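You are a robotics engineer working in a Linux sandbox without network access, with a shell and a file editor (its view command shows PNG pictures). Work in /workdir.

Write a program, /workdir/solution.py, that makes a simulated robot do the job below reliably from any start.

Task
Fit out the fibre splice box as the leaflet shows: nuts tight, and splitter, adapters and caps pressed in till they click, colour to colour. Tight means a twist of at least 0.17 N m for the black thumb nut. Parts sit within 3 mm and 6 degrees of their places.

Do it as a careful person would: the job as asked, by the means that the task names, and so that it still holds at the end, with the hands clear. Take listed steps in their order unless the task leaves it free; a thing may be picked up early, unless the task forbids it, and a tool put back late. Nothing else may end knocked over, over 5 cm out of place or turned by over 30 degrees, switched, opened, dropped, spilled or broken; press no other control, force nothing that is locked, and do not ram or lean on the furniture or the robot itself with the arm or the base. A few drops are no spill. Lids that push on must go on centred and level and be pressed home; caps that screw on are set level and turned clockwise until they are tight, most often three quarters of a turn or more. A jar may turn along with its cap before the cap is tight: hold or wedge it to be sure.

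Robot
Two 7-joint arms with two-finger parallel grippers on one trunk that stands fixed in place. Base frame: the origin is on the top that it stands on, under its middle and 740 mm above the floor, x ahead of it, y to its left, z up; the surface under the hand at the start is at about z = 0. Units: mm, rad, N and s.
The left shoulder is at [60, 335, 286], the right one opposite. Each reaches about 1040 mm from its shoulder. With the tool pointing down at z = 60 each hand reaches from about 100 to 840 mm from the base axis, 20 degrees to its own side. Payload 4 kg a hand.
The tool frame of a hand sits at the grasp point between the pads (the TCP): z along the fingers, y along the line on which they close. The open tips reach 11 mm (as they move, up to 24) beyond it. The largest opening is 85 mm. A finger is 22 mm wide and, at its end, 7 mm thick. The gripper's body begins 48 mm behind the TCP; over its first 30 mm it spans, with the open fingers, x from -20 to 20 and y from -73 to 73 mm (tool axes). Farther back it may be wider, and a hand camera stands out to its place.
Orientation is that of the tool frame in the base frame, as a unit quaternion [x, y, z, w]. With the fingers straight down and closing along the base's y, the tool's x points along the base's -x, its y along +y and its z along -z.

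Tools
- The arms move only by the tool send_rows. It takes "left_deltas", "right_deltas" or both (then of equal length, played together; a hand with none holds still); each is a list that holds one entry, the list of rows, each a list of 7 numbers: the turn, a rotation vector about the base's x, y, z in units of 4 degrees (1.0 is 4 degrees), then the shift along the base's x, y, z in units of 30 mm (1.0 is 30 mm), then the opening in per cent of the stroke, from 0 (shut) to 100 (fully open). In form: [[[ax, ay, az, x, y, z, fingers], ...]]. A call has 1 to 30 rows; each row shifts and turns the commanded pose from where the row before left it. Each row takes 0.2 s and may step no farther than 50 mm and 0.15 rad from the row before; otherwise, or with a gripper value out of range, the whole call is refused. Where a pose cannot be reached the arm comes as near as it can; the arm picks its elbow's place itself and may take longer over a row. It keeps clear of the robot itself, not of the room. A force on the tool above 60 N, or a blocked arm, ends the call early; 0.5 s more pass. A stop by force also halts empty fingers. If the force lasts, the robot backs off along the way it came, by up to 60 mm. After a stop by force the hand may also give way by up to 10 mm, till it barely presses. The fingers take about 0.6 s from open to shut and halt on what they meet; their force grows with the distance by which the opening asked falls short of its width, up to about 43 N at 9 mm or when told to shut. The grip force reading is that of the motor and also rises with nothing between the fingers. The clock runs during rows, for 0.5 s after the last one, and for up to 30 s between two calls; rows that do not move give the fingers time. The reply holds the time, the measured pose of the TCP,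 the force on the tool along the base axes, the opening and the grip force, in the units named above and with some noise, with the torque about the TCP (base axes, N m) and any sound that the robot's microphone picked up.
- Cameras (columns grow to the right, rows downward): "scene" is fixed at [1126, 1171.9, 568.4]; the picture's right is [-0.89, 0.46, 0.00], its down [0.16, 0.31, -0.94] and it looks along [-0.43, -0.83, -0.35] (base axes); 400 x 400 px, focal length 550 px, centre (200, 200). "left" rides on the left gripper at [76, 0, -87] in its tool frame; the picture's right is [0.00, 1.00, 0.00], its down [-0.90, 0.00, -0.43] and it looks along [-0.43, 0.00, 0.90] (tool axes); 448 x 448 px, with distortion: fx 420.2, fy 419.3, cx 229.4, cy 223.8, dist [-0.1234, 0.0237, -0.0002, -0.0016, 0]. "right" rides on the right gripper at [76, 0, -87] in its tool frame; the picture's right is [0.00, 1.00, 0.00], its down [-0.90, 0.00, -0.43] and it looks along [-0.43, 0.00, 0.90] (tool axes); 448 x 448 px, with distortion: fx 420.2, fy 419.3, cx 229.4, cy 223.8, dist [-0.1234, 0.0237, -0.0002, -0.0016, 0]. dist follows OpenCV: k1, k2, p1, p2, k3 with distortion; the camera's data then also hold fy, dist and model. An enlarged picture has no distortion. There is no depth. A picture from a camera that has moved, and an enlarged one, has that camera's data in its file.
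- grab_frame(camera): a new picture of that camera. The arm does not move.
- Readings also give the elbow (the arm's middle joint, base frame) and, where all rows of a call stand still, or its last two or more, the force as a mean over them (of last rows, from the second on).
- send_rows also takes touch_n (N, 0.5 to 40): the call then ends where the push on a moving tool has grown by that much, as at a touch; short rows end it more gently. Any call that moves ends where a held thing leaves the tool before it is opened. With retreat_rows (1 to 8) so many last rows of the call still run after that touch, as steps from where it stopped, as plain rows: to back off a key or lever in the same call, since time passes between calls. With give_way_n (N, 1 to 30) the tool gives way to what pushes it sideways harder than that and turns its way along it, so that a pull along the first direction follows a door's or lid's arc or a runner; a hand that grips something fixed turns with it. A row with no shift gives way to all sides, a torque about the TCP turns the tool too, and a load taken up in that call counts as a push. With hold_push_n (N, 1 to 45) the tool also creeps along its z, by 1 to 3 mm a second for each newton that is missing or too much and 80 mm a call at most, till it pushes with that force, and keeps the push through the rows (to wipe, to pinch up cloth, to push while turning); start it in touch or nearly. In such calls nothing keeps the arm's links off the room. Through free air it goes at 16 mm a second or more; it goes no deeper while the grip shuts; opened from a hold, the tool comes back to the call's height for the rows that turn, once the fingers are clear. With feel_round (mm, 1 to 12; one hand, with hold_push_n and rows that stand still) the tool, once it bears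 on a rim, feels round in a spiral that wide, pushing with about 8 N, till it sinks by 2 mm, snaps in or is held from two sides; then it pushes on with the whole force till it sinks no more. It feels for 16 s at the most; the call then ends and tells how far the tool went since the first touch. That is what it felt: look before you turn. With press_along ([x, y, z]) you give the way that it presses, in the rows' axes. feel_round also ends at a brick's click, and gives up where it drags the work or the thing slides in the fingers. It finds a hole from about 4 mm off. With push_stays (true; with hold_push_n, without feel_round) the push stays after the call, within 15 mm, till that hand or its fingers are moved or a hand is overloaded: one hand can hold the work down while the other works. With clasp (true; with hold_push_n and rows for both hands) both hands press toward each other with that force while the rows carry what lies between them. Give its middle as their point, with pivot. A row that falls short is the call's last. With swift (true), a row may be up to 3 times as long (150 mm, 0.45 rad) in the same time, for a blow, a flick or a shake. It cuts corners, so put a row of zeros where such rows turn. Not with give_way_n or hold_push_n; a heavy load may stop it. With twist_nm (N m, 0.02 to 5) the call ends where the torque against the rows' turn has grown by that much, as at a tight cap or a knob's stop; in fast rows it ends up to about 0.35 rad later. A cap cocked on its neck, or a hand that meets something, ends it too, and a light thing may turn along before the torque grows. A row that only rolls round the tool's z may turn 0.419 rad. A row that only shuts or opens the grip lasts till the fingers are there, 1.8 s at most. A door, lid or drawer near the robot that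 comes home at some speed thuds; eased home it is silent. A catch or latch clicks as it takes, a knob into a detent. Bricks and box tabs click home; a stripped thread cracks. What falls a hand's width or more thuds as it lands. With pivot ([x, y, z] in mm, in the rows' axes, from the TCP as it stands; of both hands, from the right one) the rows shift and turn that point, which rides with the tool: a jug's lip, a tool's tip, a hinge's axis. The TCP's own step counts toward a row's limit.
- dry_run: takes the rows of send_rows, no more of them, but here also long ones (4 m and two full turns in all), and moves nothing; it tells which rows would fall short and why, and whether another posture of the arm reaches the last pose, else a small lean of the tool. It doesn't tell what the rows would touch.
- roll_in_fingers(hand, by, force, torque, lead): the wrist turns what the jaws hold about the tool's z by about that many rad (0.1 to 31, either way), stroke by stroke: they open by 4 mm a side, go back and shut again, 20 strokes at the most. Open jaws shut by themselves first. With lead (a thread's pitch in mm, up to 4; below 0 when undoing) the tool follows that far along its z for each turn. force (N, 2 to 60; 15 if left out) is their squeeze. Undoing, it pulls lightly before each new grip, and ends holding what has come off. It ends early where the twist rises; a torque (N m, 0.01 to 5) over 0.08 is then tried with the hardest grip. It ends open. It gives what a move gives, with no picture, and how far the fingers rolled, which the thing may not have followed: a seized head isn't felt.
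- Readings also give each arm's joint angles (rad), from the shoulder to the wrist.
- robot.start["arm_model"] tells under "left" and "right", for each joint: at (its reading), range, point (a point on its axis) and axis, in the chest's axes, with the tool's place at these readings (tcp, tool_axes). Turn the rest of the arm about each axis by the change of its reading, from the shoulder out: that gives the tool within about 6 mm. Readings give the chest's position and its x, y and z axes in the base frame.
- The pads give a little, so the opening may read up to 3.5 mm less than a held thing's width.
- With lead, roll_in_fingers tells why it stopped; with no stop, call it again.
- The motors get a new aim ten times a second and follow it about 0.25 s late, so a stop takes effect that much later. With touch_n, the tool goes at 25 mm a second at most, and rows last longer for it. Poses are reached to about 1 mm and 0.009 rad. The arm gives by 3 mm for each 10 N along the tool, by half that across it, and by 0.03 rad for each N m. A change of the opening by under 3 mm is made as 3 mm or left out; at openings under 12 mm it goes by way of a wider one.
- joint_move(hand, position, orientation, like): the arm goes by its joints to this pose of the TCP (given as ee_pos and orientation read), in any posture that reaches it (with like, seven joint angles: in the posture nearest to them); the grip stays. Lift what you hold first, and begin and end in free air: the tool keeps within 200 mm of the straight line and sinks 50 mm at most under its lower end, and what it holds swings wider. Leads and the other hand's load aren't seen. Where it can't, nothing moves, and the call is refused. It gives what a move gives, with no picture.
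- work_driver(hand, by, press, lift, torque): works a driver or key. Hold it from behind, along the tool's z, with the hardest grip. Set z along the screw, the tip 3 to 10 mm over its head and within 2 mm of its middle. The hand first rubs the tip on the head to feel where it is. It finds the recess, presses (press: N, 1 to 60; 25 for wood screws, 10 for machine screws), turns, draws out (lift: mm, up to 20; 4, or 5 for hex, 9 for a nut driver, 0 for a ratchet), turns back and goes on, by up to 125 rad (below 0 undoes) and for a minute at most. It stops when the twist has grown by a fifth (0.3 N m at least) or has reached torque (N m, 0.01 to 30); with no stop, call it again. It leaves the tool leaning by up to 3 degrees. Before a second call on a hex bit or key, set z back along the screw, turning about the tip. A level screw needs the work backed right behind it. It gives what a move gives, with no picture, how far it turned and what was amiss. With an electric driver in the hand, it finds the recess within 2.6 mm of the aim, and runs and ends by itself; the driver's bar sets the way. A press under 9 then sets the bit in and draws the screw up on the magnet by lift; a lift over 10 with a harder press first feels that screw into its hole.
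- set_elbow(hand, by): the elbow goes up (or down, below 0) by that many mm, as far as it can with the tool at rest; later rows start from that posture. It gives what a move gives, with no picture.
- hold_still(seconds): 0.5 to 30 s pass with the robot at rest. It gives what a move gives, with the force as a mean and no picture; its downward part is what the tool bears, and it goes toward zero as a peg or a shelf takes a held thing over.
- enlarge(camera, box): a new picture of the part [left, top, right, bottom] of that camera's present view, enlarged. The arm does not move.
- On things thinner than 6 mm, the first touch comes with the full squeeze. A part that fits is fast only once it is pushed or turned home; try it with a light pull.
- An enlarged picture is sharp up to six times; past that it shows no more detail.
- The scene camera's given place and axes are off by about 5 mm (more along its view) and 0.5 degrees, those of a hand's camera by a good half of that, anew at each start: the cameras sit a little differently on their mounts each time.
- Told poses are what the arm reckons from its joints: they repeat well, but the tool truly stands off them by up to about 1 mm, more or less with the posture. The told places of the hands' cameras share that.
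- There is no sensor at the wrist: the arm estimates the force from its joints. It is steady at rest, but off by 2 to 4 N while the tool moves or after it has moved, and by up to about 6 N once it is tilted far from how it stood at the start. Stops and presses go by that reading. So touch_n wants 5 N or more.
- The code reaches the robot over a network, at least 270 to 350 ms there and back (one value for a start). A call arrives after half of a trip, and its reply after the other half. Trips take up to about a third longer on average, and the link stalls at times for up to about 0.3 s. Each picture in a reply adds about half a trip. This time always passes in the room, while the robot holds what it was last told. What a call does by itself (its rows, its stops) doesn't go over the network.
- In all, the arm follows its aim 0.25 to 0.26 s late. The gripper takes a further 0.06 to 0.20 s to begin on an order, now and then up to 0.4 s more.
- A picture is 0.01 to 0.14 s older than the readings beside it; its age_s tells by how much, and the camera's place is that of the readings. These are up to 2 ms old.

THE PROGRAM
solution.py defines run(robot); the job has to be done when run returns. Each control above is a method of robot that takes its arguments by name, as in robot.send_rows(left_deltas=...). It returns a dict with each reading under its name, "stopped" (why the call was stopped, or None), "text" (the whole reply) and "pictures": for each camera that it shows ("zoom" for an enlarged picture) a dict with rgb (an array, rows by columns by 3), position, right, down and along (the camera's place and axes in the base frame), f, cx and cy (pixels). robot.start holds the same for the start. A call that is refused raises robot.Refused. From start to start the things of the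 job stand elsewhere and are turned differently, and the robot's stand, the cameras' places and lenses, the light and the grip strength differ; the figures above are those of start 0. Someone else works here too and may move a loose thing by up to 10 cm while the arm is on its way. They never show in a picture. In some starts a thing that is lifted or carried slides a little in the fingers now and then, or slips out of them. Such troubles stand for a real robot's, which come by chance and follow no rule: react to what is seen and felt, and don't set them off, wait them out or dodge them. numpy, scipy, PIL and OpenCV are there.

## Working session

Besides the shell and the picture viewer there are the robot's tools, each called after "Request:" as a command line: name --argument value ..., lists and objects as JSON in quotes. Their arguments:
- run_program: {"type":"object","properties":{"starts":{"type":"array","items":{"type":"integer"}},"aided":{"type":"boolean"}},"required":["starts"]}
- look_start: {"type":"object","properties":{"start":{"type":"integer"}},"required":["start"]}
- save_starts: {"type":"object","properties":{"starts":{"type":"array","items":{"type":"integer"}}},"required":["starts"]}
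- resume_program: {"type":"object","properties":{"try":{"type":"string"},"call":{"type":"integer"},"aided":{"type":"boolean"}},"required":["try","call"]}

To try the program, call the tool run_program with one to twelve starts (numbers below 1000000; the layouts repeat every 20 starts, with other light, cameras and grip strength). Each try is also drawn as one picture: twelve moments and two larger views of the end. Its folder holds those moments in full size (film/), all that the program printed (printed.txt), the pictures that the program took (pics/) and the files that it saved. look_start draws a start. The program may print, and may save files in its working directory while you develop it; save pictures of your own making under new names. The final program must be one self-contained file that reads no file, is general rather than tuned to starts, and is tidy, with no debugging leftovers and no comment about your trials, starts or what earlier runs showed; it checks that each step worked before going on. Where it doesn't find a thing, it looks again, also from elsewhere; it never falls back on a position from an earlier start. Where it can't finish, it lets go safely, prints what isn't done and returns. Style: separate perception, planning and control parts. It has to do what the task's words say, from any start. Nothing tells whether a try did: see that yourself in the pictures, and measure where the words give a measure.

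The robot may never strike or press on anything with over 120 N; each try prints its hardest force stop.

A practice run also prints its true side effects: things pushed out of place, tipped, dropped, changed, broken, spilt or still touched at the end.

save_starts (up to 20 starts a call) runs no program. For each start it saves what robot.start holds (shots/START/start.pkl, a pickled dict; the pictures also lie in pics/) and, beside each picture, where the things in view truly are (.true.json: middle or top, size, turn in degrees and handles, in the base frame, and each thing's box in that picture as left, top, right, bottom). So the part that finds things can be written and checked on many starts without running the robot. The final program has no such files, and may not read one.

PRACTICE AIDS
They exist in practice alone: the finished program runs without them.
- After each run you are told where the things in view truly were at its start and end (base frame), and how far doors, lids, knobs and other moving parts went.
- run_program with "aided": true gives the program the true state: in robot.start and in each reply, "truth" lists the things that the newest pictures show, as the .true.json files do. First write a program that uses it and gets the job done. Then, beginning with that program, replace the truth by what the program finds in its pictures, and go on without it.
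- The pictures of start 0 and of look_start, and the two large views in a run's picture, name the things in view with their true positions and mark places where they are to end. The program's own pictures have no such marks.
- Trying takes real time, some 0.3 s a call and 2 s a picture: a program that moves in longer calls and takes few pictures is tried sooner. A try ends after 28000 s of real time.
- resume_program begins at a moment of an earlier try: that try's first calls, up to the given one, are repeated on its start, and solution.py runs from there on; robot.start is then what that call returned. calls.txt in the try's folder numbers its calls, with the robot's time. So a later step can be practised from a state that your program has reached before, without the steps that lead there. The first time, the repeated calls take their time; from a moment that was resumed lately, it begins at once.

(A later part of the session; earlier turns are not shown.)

```bash
cd /workdir && sed -n '331,$p' src/40_control.py
```

```text
        self.box = box

    def look_round(self, place):
        """Up to three views of a place from different sides."""
        views = []
        for arm in sorted(self.arms.values(), key=lambda arm: arm.reach.crossing(shift(*place))):
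            tried = []
            for pose in viewpoints(arm.reach, place):
                new = all(angle_between(pose[:3, 0], view.gripper.pose[:3, 0]) > 55 for view in views) \
                    and all(distance(pose, other) > 70 or angle_between(pose[:3, 0], other[:3, 0]) > 30 for other in tried)
                if new and len(views) < 3 and len(tried) < 6:
                    views += self.view_from(arm, pose)
                    tried.append(pose)
        return views

    def search(self, shape, place):
        """Looks for a part round about a place, and puts it back into the stock if it is there."""
        views, others = self.look_round(place), self.things()
        lying = next(iter(take_stock(views, self.table, [shape], others)), None)
        found = reconsider(views, lying, Thing(shape, shift(*place[:2], 20)), others, 160)
        if found:
            self.stock.append(found)

    def inspect(self, arm, tool, thing):
        """Looks closely at a part from both sides of a grip; gives it as it is seen, or None."""
        views = []
        for aside in sorted((35, -35), key=lambda aside: distance(arm.pose, tool @ shift(0, aside, 0))):
            if self.try_travel(arm, backed(tool, LOOK_BACK) @ shift(0, aside, 0), FULL_GAP):
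                views.append(arm.look(around(thing, 16)))
        if not views:
            self.travel(arm, backed(tool, LOOK_BACK), FULL_GAP)
            views.append(arm.look(around(thing, 16)))
        lying = None if thing.seen_in else recognise(views, thing, self.known())
        return reconsider(views, lying, thing, self.things(without=thing), 20)

    def measure_box(self, view, covers):
        """The box as this view shows it, with the errors of its camera."""
        others = self.contents() + covers
        box, support = fit([view], self.box, slack((3, 3, 0.7), (0.1, 0.1, 1)), others=others, reaches=(2.5, 1.5, 0.8, 0.5, 0.3))
        if support < 0.5:
            raise Lost(self.box, "is not where it was")
        self.box = box.at(levelled(box.pose))
        return box


class Job(Bench):
    """The moves that fit the parts."""

    def __init__(self, robot):
        super().__init__(robot)
        self.steps = leaflet()     # those still to do
        self.spoilt = []    # picks that have failed in the present step
        self.begun = False  # whether the present step's part may have been left in its place

    # ---- Fetching a part ----

    def choose_pick(self, thing, step, room):
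        """The best way to pick the thing up that the arm can follow and that has not failed before, or None."""
        reaches = {hand: arm.reach for hand, arm in self.arms.items()}
        poses = {hand: arm.aim for hand, arm in self.arms.items()}
        refused = []
        for pick in picks(thing, self.box.pose @ step.seat, reaches, room, poses):
            if len(refused) < 12 and not any(pick.resembles(other, 18) for other in self.spoilt + refused):
                if self.route(self.arms[pick.hand], backed(pick.tool, LOOK_BACK), FULL_GAP, then=[pick.tool, raised(pick.tool, LIFT)]):
                    return pick
                refused.append(pick)
        return None

    def sight(self, thing, step):
        """Looks at the thing from close by, until a pick has been planned from where it was looked at."""
        looked = None
        for _ in range(4):
            pick = self.choose_pick(thing, step, self.room(without=thing))
            if looked and (pick is None or pick.resembles(looked, 50)):
                break
            looked = pick or self.choose_pick(thing, step, Room(self.fixtures))
            if looked is None:
                break
            seen = self.inspect(self.arms[looked.hand], looked.tool, thing)
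            if seen is None:
                raise Lost(thing, "is not where it was")
            thing.pose = seen.pose
        if pick is None:
            self.spoilt.clear()
            raise Lost(thing, "cannot be taken hold of")
        return pick

    def pick_up(self, step):
        thing = min(self.in_stock(step.shape), key=lambda thing: distance(thing.pose, self.box.pose @ step.seat))
        pick = self.sight(thing, step)
        arm = self.arms[pick.hand]
        self.spoilt.append(pick)
        self.travel(arm, backed(pick.tool, 50), pick.opening)
        arm.move(backed(pick.tool, 28))
        if arm.feel(line(arm.aim, pick.tool, 4.5)) or not arm.take(thing, pick.grip):
            raise Lost(thing, "did not come between the fingers")
        self.spoilt.pop()
        self.stock.remove(thing)
        if not pick.grip.makeshift:
            arm.measure_held(6)
        aside = way_out(self.room(), [arm.held, arm.body])
        if aside.any():
            arm.move(shift(*aside[:2], 3) @ arm.aim, 5)
        arm.move(raised(arm.aim, LIFT), 20)
        return arm

    def offer(self, giver, taker):
        """Brings the two hands together for a handover; gives the grip that the taker is to use, or None."""
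        room = self.room()
        places = [place + (0, 0, 110) for place in free_places(self.table, room, giver.reach)[:40]] + [(480, 0, 200)]
        for grip in handover_grips(giver.shape, giver.grip):
            for pose in itertools.islice(handover_poses(giver.reach, taker.reach, room, places, giver.grip, grip), 3):
                if self.try_travel(giver, pose @ giver.grip.tool) and \
                        self.try_travel(taker, backed(pose @ grip.tool, 70), FULL_GAP, beside=True):
                    return grip
        return None

    def hand_over(self, giver):
        """Passes the part to the other hand, which takes it from its top; gives the arm that then holds it."""
        taker = self.other(giver)
        for _ in range(2):
            grip = self.offer(giver, taker)
            if grip is None:
                break
            giver.measure_held()
            view = taker.look(around(giver.held, 9))
            guess = sweep(view, giver.held, slack((2.5, 2.5, 0), (0, 0, 0)), 0.7, taker.pose[:3, :3], [giver.body])[0]
            thing, _ = fit([view], guess, slack((1, 1, 1), (0.7, 0.7, 0.7)), others=[giver.body], reaches=(1.5, 1, 0.6, 0.4))
            if face_up([view], thing, [giver.body]) is not thing:
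                giver.grip = giver.grip.turned(UPSIDE_DOWN)
                continue
            taker.opening = grip.width + 10
            taker.move(backed(thing.pose @ grip.tool, 28))
            if taker.feel(line(taker.aim, thing.pose @ grip.tool, 4.5)) or not taker.take(thing, grip):
                taker.move(backed(taker.aim, 70))
                giver.send([giver.aim])
                continue
            giver.let_go(14)
            giver.move(backed(giver.aim, 80))
            taker.measure_held(6)
            return taker
        return giver

    def set_down(self, arm):
        """Sets the held part down on a free piece of the table, or else back where it lay."""
        room, shape = self.room(), arm.shape
        poses = list(itertools.islice(settings_down(arm.reach, room, free_places(self.table, room, arm.reach), shape, arm.grip), 8))
        for pose in poses + [arm.taken_from] * (lowest(Thing(shape, arm.taken_from)) < 3):
            tool = pose @ arm.grip.tool
            tool = raised(tool, max(0, 2 - lowest(gripper(tool, arm.grip.width))))
            if self.try_travel(arm, raised(tool, LIFT), then=[tool]):
                arm.move(raised(tool, 20))
                arm.feel(line(arm.aim, raised(tool, -3), 2.5), 6)
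                self.stock.append(Thing(shape, pose))
                arm.let_go(12)
                arm.withdraw(arm.aim[2, 3] + LIFT)
                return
        raise Trouble(f"there is no room to set the {shape.name} down")

    def placings(self, arm, step):
        return placings(arm.reach, self.room(), self.box.pose @ step.seat, arm.shape, arm.grip)

    def fetch(self, step):
        """Gives the arm that holds the step's part ready to go in."""
        for _ in range(4):
            arm = self.pick_up(step)
            if not any(self.placings(arm, step)):
                arm = self.hand_over(arm)
            if any(self.placings(arm, step)):
                return arm
            self.set_down(arm)
        raise Trouble(f"the {step.shape.name} could not be turned the right way")

    # ---- Fitting a part ----

    def line_up(self, arm, step):
        """Brings the held part over its place, looks at both, and gives the tool's pose for the part on its seat."""
        for _, tool in itertools.islice(self.placings(arm, step), 4):
            seat = inverse(self.box.pose) @ tool @ inverse(arm.grip.tool)
            if self.try_travel(arm, at_height(tool, LOOK_HEIGHT), then=[tool]):
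                arm.measure_held()
                goal = self.measure_box(arm.look(), [arm.held]).pose @ seat @ arm.grip.tool
                if arm.grip.lets_in(arm.shape):
                    return goal
                break
        raise Trouble(f"the {step.shape.name} could not be brought over its place")

    @staticmethod
    def insert(arm, goal, step):
        """Lowers the held part into its place, and presses it if that is its way; tells whether it has gone in."""
        for aside in ((0, 0), (1, 0), (-1, 0), (0, 1), (0, -1)):
            target = shift(*aside, 0) @ goal
            arm.move(raised(target, step.entry + 4))
            for touch in (TOUCH, 1.5 * TOUCH):
                if not arm.feel(descent(target, step, arm.aim[2, 3] - goal[2, 3]), touch):
                    return False
                if arm.pose[2, 3] - goal[2, 3] < step.inside:
                    if step.fixing == "press":
                        arm.press(goal[2, 3] - 1.5)
                    return step.fixing != "press" or arm.snapped or arm.pose[2, 3] - goal[2, 3] < 2.5
                target = shift(*(goal - arm.pose)[:2, 3], 0) @ target
        return False

    @staticmethod
    def roll(arm, step, angle, torque):
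        """Turns the nut between the fingers; gives how far it went and whether it got tight."""
        reply = arm.call("roll_in_fingers", hand=arm.hand, by=angle, force=30, torque=torque, lead=THREAD)
        arm.aim, arm.opening = arm.pose, max(arm.gap, 36)
        if "nothing" in reply["text"]:
            raise Lost(Thing(NUT, arm.pose), "left the fingers")
        arm.move(at_height(arm.aim, (step.seat @ GRIPS["nut"][0].tool)[2, 3] + 2.5))
        return reply["fingers rolled"], "twist" in reply["text"]

    def screw_down(self, arm, step):
        """Turns the nut on its stud until it is tight; tells whether it ran down the whole thread."""
        arm.shape, arm.grip, turned = None, None, 0
        for _ in range(5):
            angle, tight = self.roll(arm, step, 15, TWISTS[0])
            turned += angle
            if tight:
                self.roll(arm, step, 0.5, TWISTS[1])
                return turned * THREAD / math.tau > step.tight - 1
        raise Trouble("the thumb nut does not get tight")

    def has_snapped(self):
        return any(arm.snapped for arm in self.arms.values())

    def press_on_top(self, arm, step):
        """Touches a part's top with the shut fingers and pushes it home if need be; tells whether it is home."""
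        top = max(solid.bounds[1][2] for solid in step.shape.solids if solid.bounds[0][1] < 0 < solid.bounds[1][1])
        goal = fingers_down(*apply(self.box.pose @ step.seat, (0, 0, top + finger_reach(0))), heading(-arm.aim[:3, 0]))
        arm.move(raised(goal, step.entry + 25))
        arm.set_opening(0)
        met = arm.feel(descent(goal, step, step.entry + 25)) and arm.pose[2, 3] - goal[2, 3] < step.inside + 1
        if met and step.fixing == "press":
            arm.press(goal[2, 3] - 3)
        home = met and abs(arm.pose[2, 3] - goal[2, 3]) < (3.5 if step.fixing == "lay" else 2)
        arm.move(raised(goal, step.entry + 25))
        return home

    def sees_in_place(self, arm, step, heights=(0,)):
        """Whether the hand's camera shows the part on its seat, or at one of these heights above it."""
        arm.withdraw(max(LOOK_HEIGHT, step.seat[2, 3] + 105))
        view = arm.look()
        box = self.measure_box(view, [Thing(step.shape, self.box.pose @ step.seat)])
        others = [box] + [item.at(box.pose @ item.pose) for item in self.fitted]
        return any(is_on_seat(view, Thing(step.shape, raised(box.pose @ step.seat, height)), others) for height in heights)

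    def finish(self, arm, step):
        """Fixes and lets go of a part that is in its place, and makes sure of it by ear, eye or touch."""
        if step.fixing == "screw":
            fast = self.screw_down(arm, step)
        else:
            fast = arm.shape and (self.has_snapped() or step.fixing != "press")
        if arm.shape:
            arm.let_go()
        if not (fast and self.sees_in_place(arm, step)) and not self.press_on_top(arm, step):
            raise Lost(Thing(step.shape, self.box.pose @ step.seat), "is not on its seat")

    def put(self, arm, step):
        self.begun = True
        for _ in range(2):
            goal = self.line_up(arm, step)
            if self.insert(arm, goal, step):
                self.finish(arm, step)
                return
            arm.move(at_height(arm.aim, LOOK_HEIGHT))
        raise Trouble(f"the {step.shape.name} does not go in")

    def take_up(self, step):
        """Finishes with a part that has been left in its place; tells whether there was one."""
        grip, seat = GRIPS[step.shape.kind][0], self.box.pose @ step.seat
        for arm in sorted(self.arms.values(), key=lambda arm: arm.reach.crossing(seat)):
            for _, tool in itertools.islice(placings(arm.reach, self.room(), seat, step.shape, grip), 3):
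                if self.try_travel(arm, at_height(tool, LOOK_HEIGHT), grip.width + 12, then=[tool]):
                    if not self.sees_in_place(arm, step, np.arange(0, step.tight + 3, 3)):
                        return False
                    goal = self.box.pose @ inverse(seat @ inverse(step.seat)) @ tool
                    if step.fixing == "screw":
                        arm.move(raised(goal, step.entry + 15))
                        arm.feel(line(arm.aim, raised(goal, 3), 4.5))
                    self.finish(arm, step)
                    return True
        return False

    # ---- The whole job ----

    def recover(self):
        """Draws both hands back into free air, and sets down whatever they hold."""
        for arm in sorted(self.arms.values(), key=lambda arm: arm.shape is not None):
            arm.withdraw(LOOK_HEIGHT)
            if arm.shape:
                self.set_down(arm)

    def in_stock(self, shape):
        return [thing for thing in self.stock if thing.shape is shape]

    def has_all(self, shape):
        return len(self.in_stock(shape)) >= sum(step.shape is shape for step in self.steps)

    def attempt(self, step, trouble, afresh):
        """Gets over the last trouble, if there was one, and tries the step."""
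        lost = getattr(trouble, "thing", None)
        if trouble:
            self.stock = [thing for thing in self.stock if thing is not lost]
            self.recover()
        if afresh or self.table is None or (lost and lost.shape is BOX):
            self.survey([step.shape for step in self.steps])
        if self.begun and self.take_up(step):
            return
        self.begun = False
        if lost and lost.shape is not BOX and not self.has_all(lost.shape):
            self.search(lost.shape, lost.pose[:3, 3])
        if not self.has_all(step.shape) and not afresh:
            self.survey([step.shape for step in self.steps])
        if not self.has_all(step.shape):
            self.search(step.shape, self.box.pose[:3, 3])
        if not self.in_stock(step.shape):
            raise Trouble(f"the {step.shape.name} was not found")
        self.put(self.fetch(step), step)

    def work(self):
        """Does the steps in their order, and gives up when one of them has failed too often."""
        trouble, failures = None, 0
        while self.steps and failures < PATIENCE:
            try:
                self.attempt(self.steps[0], trouble, afresh=failures % 3 == 2)
            except (Trouble, ArithmeticError, ValueError, cv2.error) as error:
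                print(f"Trying again: {error}.")
                trouble, failures = error, failures + 1
            else:
                step = self.steps.pop(0)
                self.fitted.append(Thing(step.shape, step.seat))
                self.spoilt, self.begun, trouble, failures = [], False, None, 0
                for arm in self.arms.values():
                    arm.snapped = False

    def leave(self):
        """Lets go of whatever is held, and takes the hands away from the work."""
        for action in (self.recover, *(partial(self.park, arm) for arm in self.arms.values())):
            try:
                action()
            except Trouble as error:
                print(f"While leaving: {error}.")


def run(robot):
    job = Job(robot)
    job.work()
    job.leave()
    print("Not done: " + ", ".join(step.shape.name for step in job.steps) if job.steps else "The splice box is fitted out.")
```

```bash
cd /workdir && sed -n 1,330p src/20_perception.py
```

```text
# ======================================================================================
# Perception
# ======================================================================================

LABELS = ("table", "white", "grey", "black", "blue", "green", "red", "yellow", "orange", "hidden")
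TABLE, WHITE, GREY, BLACK, HIDDEN = (LABELS.index(name) for name in ("table", "white", "grey", "black", "hidden"))

# Hues as the logarithms of red over green and blue over green, counted from those of the table.
HUES = {"table": (0, 0), "grey": (-0.02, 0.15), "blue": (-0.45, 0.8), "green": (-0.85, -0.35), "red": (0.95, 0.1),
        "yellow": (0, -0.85), "orange": (0.42, -0.38)}

# How well each label of a pixel agrees with the colour of a solid.
AGREEMENT = {"white": {"white": 1, "grey": 0.6}, "black": {"black": 1, "grey": 0.5}, "grey": {"grey": 1, "black": 1, "table": 0.3},
             "metal": {"white": 1, "grey": 1, "black": 0.5, "table": 0.3}, "winding": {"yellow": 1, "orange": 1, "black": 0.8},
             "floor": {"grey": 1, "black": 1}, "splices": {"white": 1, "grey": 1, "black": 1, "table": 1},
             "orange": {"orange": 1, "red": 0.7}, "blue": {"blue": 1}, "green": {"green": 1}, "red": {"red": 1}, "yellow": {"yellow": 1}}


def label_weights(colour):
    return np.array([AGREEMENT[colour].get(label, 0) for label in LABELS])


@dataclass(eq=False)
class Camera:
    """What is learnt about a hand's camera while working: its mount, and how the table looks to it."""
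    correction: np.ndarray = field(default_factory=lambda: np.eye(4))
    table_hue: tuple = (0, 0)


class View:
    """An undistorted picture, with the camera's pose and the gripper that shows in it."""

    def __init__(self, picture, camera, gripper):
        axes = np.array([picture["right"], picture["down"], picture["along"]]).T
        self.told = frame(Rotation.from_matrix(axes).as_matrix(), picture["position"])
        self.focal, self.centre = picture["f"], np.array([picture["cx"], picture["cy"]]) - 0.5
        self.rgb = picture["rgb"].astype(np.float32)
        self.size = np.array(self.rgb.shape[1::-1])
        self.camera, self.gripper = camera, gripper

    @property
    def pose(self):
        return self.told @ self.camera.correction

    def project(self, points):
        local = apply(inverse(self.pose), points)
        return local[..., :2] / np.maximum(local[..., 2:], 1) * self.focal + self.centre

    def cast(self, pixels, height):
        """The points at this height that show at the pixels."""
        pose = self.pose
        rays = (pixels - self.centre) / self.focal @ pose[:3, :2].T + pose[:3, 2]
        return pose[:3, 3] + rays * (height - pose[2, 3]) / np.minimum(rays[..., 2:], -0.05)

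    def scale(self, point):
        """Pixels for each mm at a point."""
        return self.focal / max(apply(inverse(self.pose), point)[2], 1)

    def within(self, pixels, margin=0):
        return np.all((pixels >= margin) & (pixels <= self.size - 1 - margin), axis=-1)

    def paint(self, canvas, corners, value, origin=(0, 0), zoom=1):
        """Fills the outline of a convex piece on a canvas that starts at the pixel `origin`."""
        pixels = np.clip((self.project(corners) - origin) * zoom, -2e4, 2e4)
        cv2.fillConvexPoly(canvas, cv2.convexHull((pixels * 16).round().astype(np.int32)), value, shift=4)

    def cover(self, things):
        """The pixels that these things take up."""
        canvas, pose = np.zeros(self.rgb.shape[:2], np.uint8), self.pose
        for thing in things:
            for solid in thing.shape.solids:
                corners = apply(thing.pose, solid.corners)
                if ((corners - pose[:3, 3]) @ pose[:3, 2]).min() > 20:
                    self.paint(canvas, corners, 1)
        return canvas

    def sample(self, image, points, outside=0):
        pixels = self.project(points)
        column, row = np.moveaxis(np.clip(pixels.round(), 0, self.size - 1).astype(int), -1, 0)
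        return np.where(self.within(pixels), image[row, column], outside)

    @cached_property
    def tones(self):
        """Brightness and hue of each pixel."""
        red, green, blue = np.moveaxis(np.log(cv2.GaussianBlur(self.rgb, (0, 0), 0.8) + 12), -1, 0)
        return (red + green + blue) / 3, np.dstack([red - green, blue - green])

    @property
    def labels(self):
        return self._labels(tuple(self.camera.table_hue))

    @lru_cache(maxsize=32)
    def _labels(self, table_hue):
        brightness, hue = self.tones
        gaps = [np.linalg.norm(hue - np.add(table_hue, offset).astype(np.float32), axis=2) for offset in HUES.values()]
        labels = np.array([LABELS.index(name) for name in HUES], np.uint8)[np.argmin(gaps, axis=0)]
        bare = brightness[gaps[0] < 0.05]
        brightness = brightness - (np.median(bare) if bare.size > 2000 else np.percentile(brightness, 90))
        plain = (labels == GREY) | (labels == TABLE)
        labels[(labels == GREY) & (brightness > -0.05)] = WHITE
        labels[plain & (brightness < -0.65)] = BLACK
        labels[self.cover([self.gripper]) > 0] = HIDDEN
        return labels


# ---- Fitting a shape to the edges in pictures ----

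def outline(view, thing, others=()):
    """The points, tangents and contrasts of the thing's edges that the view shows."""
    parts = [(apply(thing.pose, mark.points), mark.tangents @ thing.pose[:3, :3].T, np.full(len(mark.points), mark.contrast))
             for mark in thing.shape.marks]
    for solid in thing.shape.solids if thing.shape.traced else ():
        corners = apply(thing.pose, solid.corners)
        pixels = view.project(corners)
        ring = cv2.convexHull(pixels.astype(np.float32), returnPoints=False)[:, 0]
        lengths = np.linalg.norm(pixels[np.roll(ring, -1)] - pixels[ring], axis=1)
        reached = np.r_[0, np.cumsum(lengths)]
        stops = np.linspace(0, reached[-1], int(np.clip(reached[-1] / 5, 12, 120)), endpoint=False)
        side = np.searchsorted(reached, stops, side="right") - 1
        starts, steps = corners[ring[side]], corners[np.roll(ring, -1)[side]] - corners[ring[side]]
        parts.append((starts + steps * ((stops - reached[side]) / lengths[side])[:, None], unit(steps), np.zeros(len(stops))))
    points, tangents, contrasts = (np.concatenate(column) for column in zip(*parts))
    shown, eye = view.within(view.project(points), 4), view.pose[:3, 3]
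    for cover in (thing, view.gripper, *others):
        local = inverse(cover.pose)
        for solid in cover.shape.solids:
            if solid.depth(apply(local, [eye]))[0] > 0:
                shown[shown] = np.isinf(solid.entries(apply(local, eye), apply(local, points[shown])))
    return points[shown], tangents[shown], contrasts[shown]


def match_edges(view, thing, others, reach):
    """Looks across the thing's outline for edges, up to `reach` mm away.

    Gives the outline's points, the pixels that each gains for each mm that it moves, and the
    distance in pixels to its edge, which is NaN where there is none."""
    points, tangents, contrasts = outline(view, thing, others)
    if len(points) < 3:
        return np.zeros((0, 3)), np.zeros((0, 3)), np.zeros(0)
    pixels = view.project(points)
    along = unit(view.project(points + 0.1 * tangents) - pixels)
    across = along[:, ::-1] * (1, -1)
    gains = np.stack([((view.project(points + 0.1 * axis) - pixels) * across).sum(axis=1) / 0.1 for axis in np.eye(3)], axis=1)
    reach = max(2, round(reach * view.scale(points.mean(axis=0))))
    steps = np.arange(-reach - 1.5, reach + 1.6, 0.5)
    profile = 0
    for aside in (-1.5, 0, 1.5):
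        grid = ((pixels + aside * along)[:, None] + steps[:, None] * across[:, None]).astype(np.float32)
        profile += cv2.remap(view.rgb, grid, None, cv2.INTER_CUBIC, borderMode=cv2.BORDER_REPLICATE) / 3
    change, steps = profile[:, 4:] - profile[:, :-4], steps[2:-2]
    strength = np.linalg.norm(change, axis=2) * (change.sum(axis=2) * contrasts[:, None] >= 0)
    peaks = (strength[:, 1:-1] >= strength[:, 2:]) & (strength[:, 1:-1] > strength[:, :-2])
    merit = np.sqrt(strength[:, 1:-1]) * peaks * np.exp(-0.5 * (steps[1:-1] / reach) ** 2)
    best, rows = merit.argmax(axis=1) + 1, np.arange(len(points))
    before, peak, after = (strength[rows, best + k] for k in (-1, 0, 1))
    offsets = steps[best] + np.clip(0.25 * (before - after) / np.minimum(before - 2 * peak + after, -1e-6), -0.5, 0.5)
    return points, gains, np.where((peak > 12) & peaks.any(axis=1), offsets, np.nan)


def slack(shifts, turns):
    """How far a pose may be off along and about three axes, from mm and degrees."""
    return np.r_[shifts, np.radians(turns)]


ON_TABLE = slack((10, 10, 0.3), (0.15, 0.15, 20))
LOOSE = slack((10, 10, 10), (20, 20, 20))


def fit(views, thing, allowed, axes=np.eye(3), others=(), reaches=(3, 2, 1.2, 0.7, 0.4)):
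    """Moves the thing on to the edges in the views, as `allowed` along and about the given axes.

    Gives the moved thing and the share of its outline that has an edge under it."""
    pivot, state = frame(axes, thing.pose[:3, 3]), np.zeros(6)
    local, support = inverse(pivot) @ thing.pose, 0.0
    for reach in reaches:
        matches = [match_edges(view, thing, others, reach) for view in views]
        points, gains, offsets = (np.concatenate(column) for column in zip(*matches))
        found = ~np.isnan(offsets)
        if found.sum() < 8:
            return thing, 0.0
        gains, offsets = gains[found] @ axes, offsets[found]
        levers = np.c_[gains, np.cross((points[found] - thing.pose[:3, 3]) @ axes, gains)]
        scale = np.median(np.linalg.norm(gains, axis=1))
        spread, trust = max(0.4, 0.35 * reach * scale), min(1, 40 / len(offsets))
        step = np.zeros(6)
        for _ in range(6):
            weights = trust / (spread ** 2 + (offsets - levers @ step) ** 2) ** 2 * spread ** 2
            step = np.linalg.solve((levers.T * weights) @ levers + np.diag(allowed ** -2),
                                   (levers.T * weights) @ offsets - state / allowed ** 2)
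        state += step
        thing = thing.at(pivot @ twist(state) @ local)
        support = np.sum(np.abs(offsets - levers @ step) < max(0.8, 0.25 * scale)) / len(found)
    return thing, float(support)


def sweep(view, thing, extents, step, axes=np.eye(3), others=(), keep=1):
    """Tries the thing over a grid of moves along and about the axes, and gives those with most edges under them."""
    points, tangents, contrasts = outline(view, thing, others)
    if len(points) < 8:
        return [thing]
    pivot = frame(axes, thing.pose[:3, 3])
    steps = np.r_[[step] * 3, [step / thing.shape.radius] * 3]
    moves = np.array(list(itertools.product(*[np.arange(-round(a / b), round(a / b) + 1) * b for a, b in zip(extents, steps)])))
    poses = np.array([pivot @ twist(move) @ inverse(pivot) for move in moves])
    some = np.s_[::max(1, len(points) // 200)]
    pixels, ahead = (view.project(np.einsum("kij,nj->kni", poses[:, :3, :3], p[some]) + poses[:, None, :3, 3])
                     for p in (points, points + 0.1 * tangents))
    blur = max(1.0, 0.3 * step * view.scale(points.mean(axis=0)))
    image, across = cv2.GaussianBlur(view.rgb, (0, 0), blur), 1.5 * blur * unit(ahead - pixels)[..., ::-1] * (1, -1)
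    outer, inner = (cv2.remap(image, (pixels + side * across).astype(np.float32), None, cv2.INTER_LINEAR,
                              borderMode=cv2.BORDER_REPLICATE) for side in (1, -1))
    strength = np.linalg.norm(outer - inner, axis=2) * ((outer - inner).sum(axis=2) * contrasts[some] >= 0)
    merit, found = np.sqrt(strength).mean(axis=1), []
    for _ in range(keep):
        best = merit.argmax()
        found.append(thing.at(poses[best] @ thing.pose))
        merit[np.abs((moves - moves[best]) / steps).max(axis=1) < 1.5] = 0
    return found


# ---- Finding the box, and learning the cameras from it ----

def blobs(mask, least):
    """The middle, area and number of each patch in a mask, and the picture of these numbers."""
    count, numbers, stats, middles = cv2.connectedComponentsWithStats(mask.astype(np.uint8))
    return [(middles[k], stats[k, cv2.CC_STAT_AREA], k) for k in range(1, count) if stats[k, cv2.CC_STAT_AREA] >= least], numbers


def find_box(views, contents=()):
    """Finds the box by the coloured rings of its panel, or gives None. `contents` are in the box's frame."""
    best, best_support = None, 0.45
    for view in views:
        rings = []
        for colour, port in PORTS.items():
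            for middle, area, _ in blobs(view.labels == LABELS.index(colour), 60)[0]:
                point = view.cast(middle, PANEL_TOP)
                if 350 < area / view.scale(point) ** 2 < 1600:
                    rings.append((np.array(port), point[:2]))
        tried = []
        for (port_a, ring_a), (port_b, ring_b) in itertools.combinations(rings, 2):
            apart = np.linalg.norm(port_b - port_a)
            if apart == 0 or abs(np.linalg.norm(ring_b - ring_a) - apart) > 3 + 0.06 * apart:
                continue
            yaw = heading(ring_b - ring_a) - heading(port_b - port_a)
            pose = shift(*(ring_a + ring_b) / 2, 0) @ turn("z", yaw) @ shift(*-(port_a + port_b) / 2, 0)
            if any(distance(pose, other) < 4 for other in tried):
                continue
            tried.append(pose)
            others = [item.at(pose @ item.pose) for item in contents]
            box = sweep(view, Thing(BOX, pose), slack((8, 8, 0), (0, 0, 4)), 2, others=others)[0]
            box, support = fit([view], box, slack((10, 10, 5), (0.4, 0.4, 5)), others=others)
            if support > best_support:
                best, best_support = box, support
    return best and best.at(levelled(best.pose))


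def levelled(pose):
    return shift(*pose[:2, 3], 0) @ turn("z", heading(pose[:3, 0]))


def table_hue(views):
    """The commonest hue in front of the robot, which is that of the table."""
    points = np.array([(x, y, 0) for x in range(300, 700, 10) for y in range(-400, 400, 10)])
    hues = np.concatenate([np.stack([view.sample(view.tones[1][..., k], points, np.nan) for k in (0, 1)], axis=1) for view in views])
    hues = hues[~np.isnan(hues[:, 0])]
    commonest = hues[cKDTree(hues).query_ball_point(hues, 0.04, return_length=True).argmax()]
    return tuple(np.median(hues[np.linalg.norm(hues - commonest, axis=1) < 0.1], axis=0))


def learn_mount(camera, views, box):
    """Sets the camera's mount from several views of the box; gives the box, or None."""
    seen = [fit([view], sweep(view, box, slack((18, 18, 8), (0, 0, 0)), 2)[0], slack((10, 10, 10), (1, 1, 2))) for view in views]
    seen = [(view, inverse(thing.pose) @ view.pose) for view, (thing, support) in zip(views, seen) if support > 0.5]
    if len(seen) < 2:
        return None
    wrist = shift(0, 40, 100)

    def box_pose(values):
        return box.pose @ twist([values[6], values[7], 0, 0, 0, values[8]])

    def errors(values):
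        gaps = [untwist(inverse(view.told @ twist(values[:6]) @ wrist) @ box_pose(values) @ in_box @ wrist) for view, in_box in seen]
        return np.r_[np.ravel(gaps / slack([0.5] * 3, [0.12] * 3)), values[:6] / slack([4] * 3, [0.3] * 3)]

    values = least_squares(errors, np.zeros(9), x_scale="jac").x
    camera.correction = twist(values[:6])
    return box.at(box_pose(values))


# ---- Finding the fixtures on a map of the table ----

class TableMap:
    """The labels of many views, laid out on the table's plane."""
    STEP = 3
    XS, YS = np.arange(-51, 950, STEP), np.arange(-700, 700, STEP)

    def __init__(self, views):
        points = np.stack([*np.meshgrid(self.XS, self.YS), np.zeros((len(self.YS), len(self.XS)))], axis=-1)
        labels = np.array([view.sample(view.labels, points, HIDDEN) for view in views])
        seen = np.maximum((labels != HIDDEN).sum(axis=0), 1)
        self.bare = (labels == TABLE).sum(axis=0) / seen >= 0.3
        patches, numbers = blobs(cv2.morphologyEx(self.bare.astype(np.uint8), cv2.MORPH_OPEN, np.ones((3, 3))), 1)
        largest = numbers == max(patches, key=lambda patch: patch[1])[2]
        self.top = cv2.morphologyEx(largest.astype(np.uint8), cv2.MORPH_CLOSE, np.ones((31, 31)))
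        self.plain = np.isin(labels, (WHITE, GREY)).sum(axis=0) / seen * ~self.bare

    def cells(self, points):
        column = np.clip((points[..., 0] - self.XS[0]) / self.STEP, 0, len(self.XS) - 1).round().astype(int)
        row = np.clip((points[..., 1] - self.YS[0]) / self.STEP, 0, len(self.YS) - 1).round().astype(int)
        return row, column

    def bears(self, thing):
        """Whether the thing is over the table, with enough bare table around it to be lying there."""
        under, beside = (self.cells(circle(radius, *thing.pose[:3, 3]).points) for radius in (7, thing.shape.radius + 6))
        return thing.pose[0, 3] > self.XS[0] and self.top[under].any() and self.bare[beside].mean() > 0.2

    def without(self, thing, image):
        image = image.astype(np.float32)
        row, column = self.cells(apply(thing.pose, thing.shape.corners))
        cv2.fillConvexPoly(image, cv2.convexHull(np.c_[column, row].astype(np.int32)), 0)
        return image

    def search(self, patches, yaws):
        """The pose at which the patches (image, xs, ys) are best filled, and the least filled one's share."""
        best = (-1, None)
        half = int(max(math.hypot(max(np.abs(xs)), max(np.abs(ys))) for _, xs, ys in patches) / self.STEP) + 1
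        grid = np.stack([*np.meshgrid(*[np.arange(-half, half + 1) * self.STEP] * 2), np.zeros((2 * half + 1,) * 2)], axis=-1)
        for yaw in yaws:
            x, y, _ = np.moveaxis(apply(turn("z", -yaw), grid), -1, 0)
```

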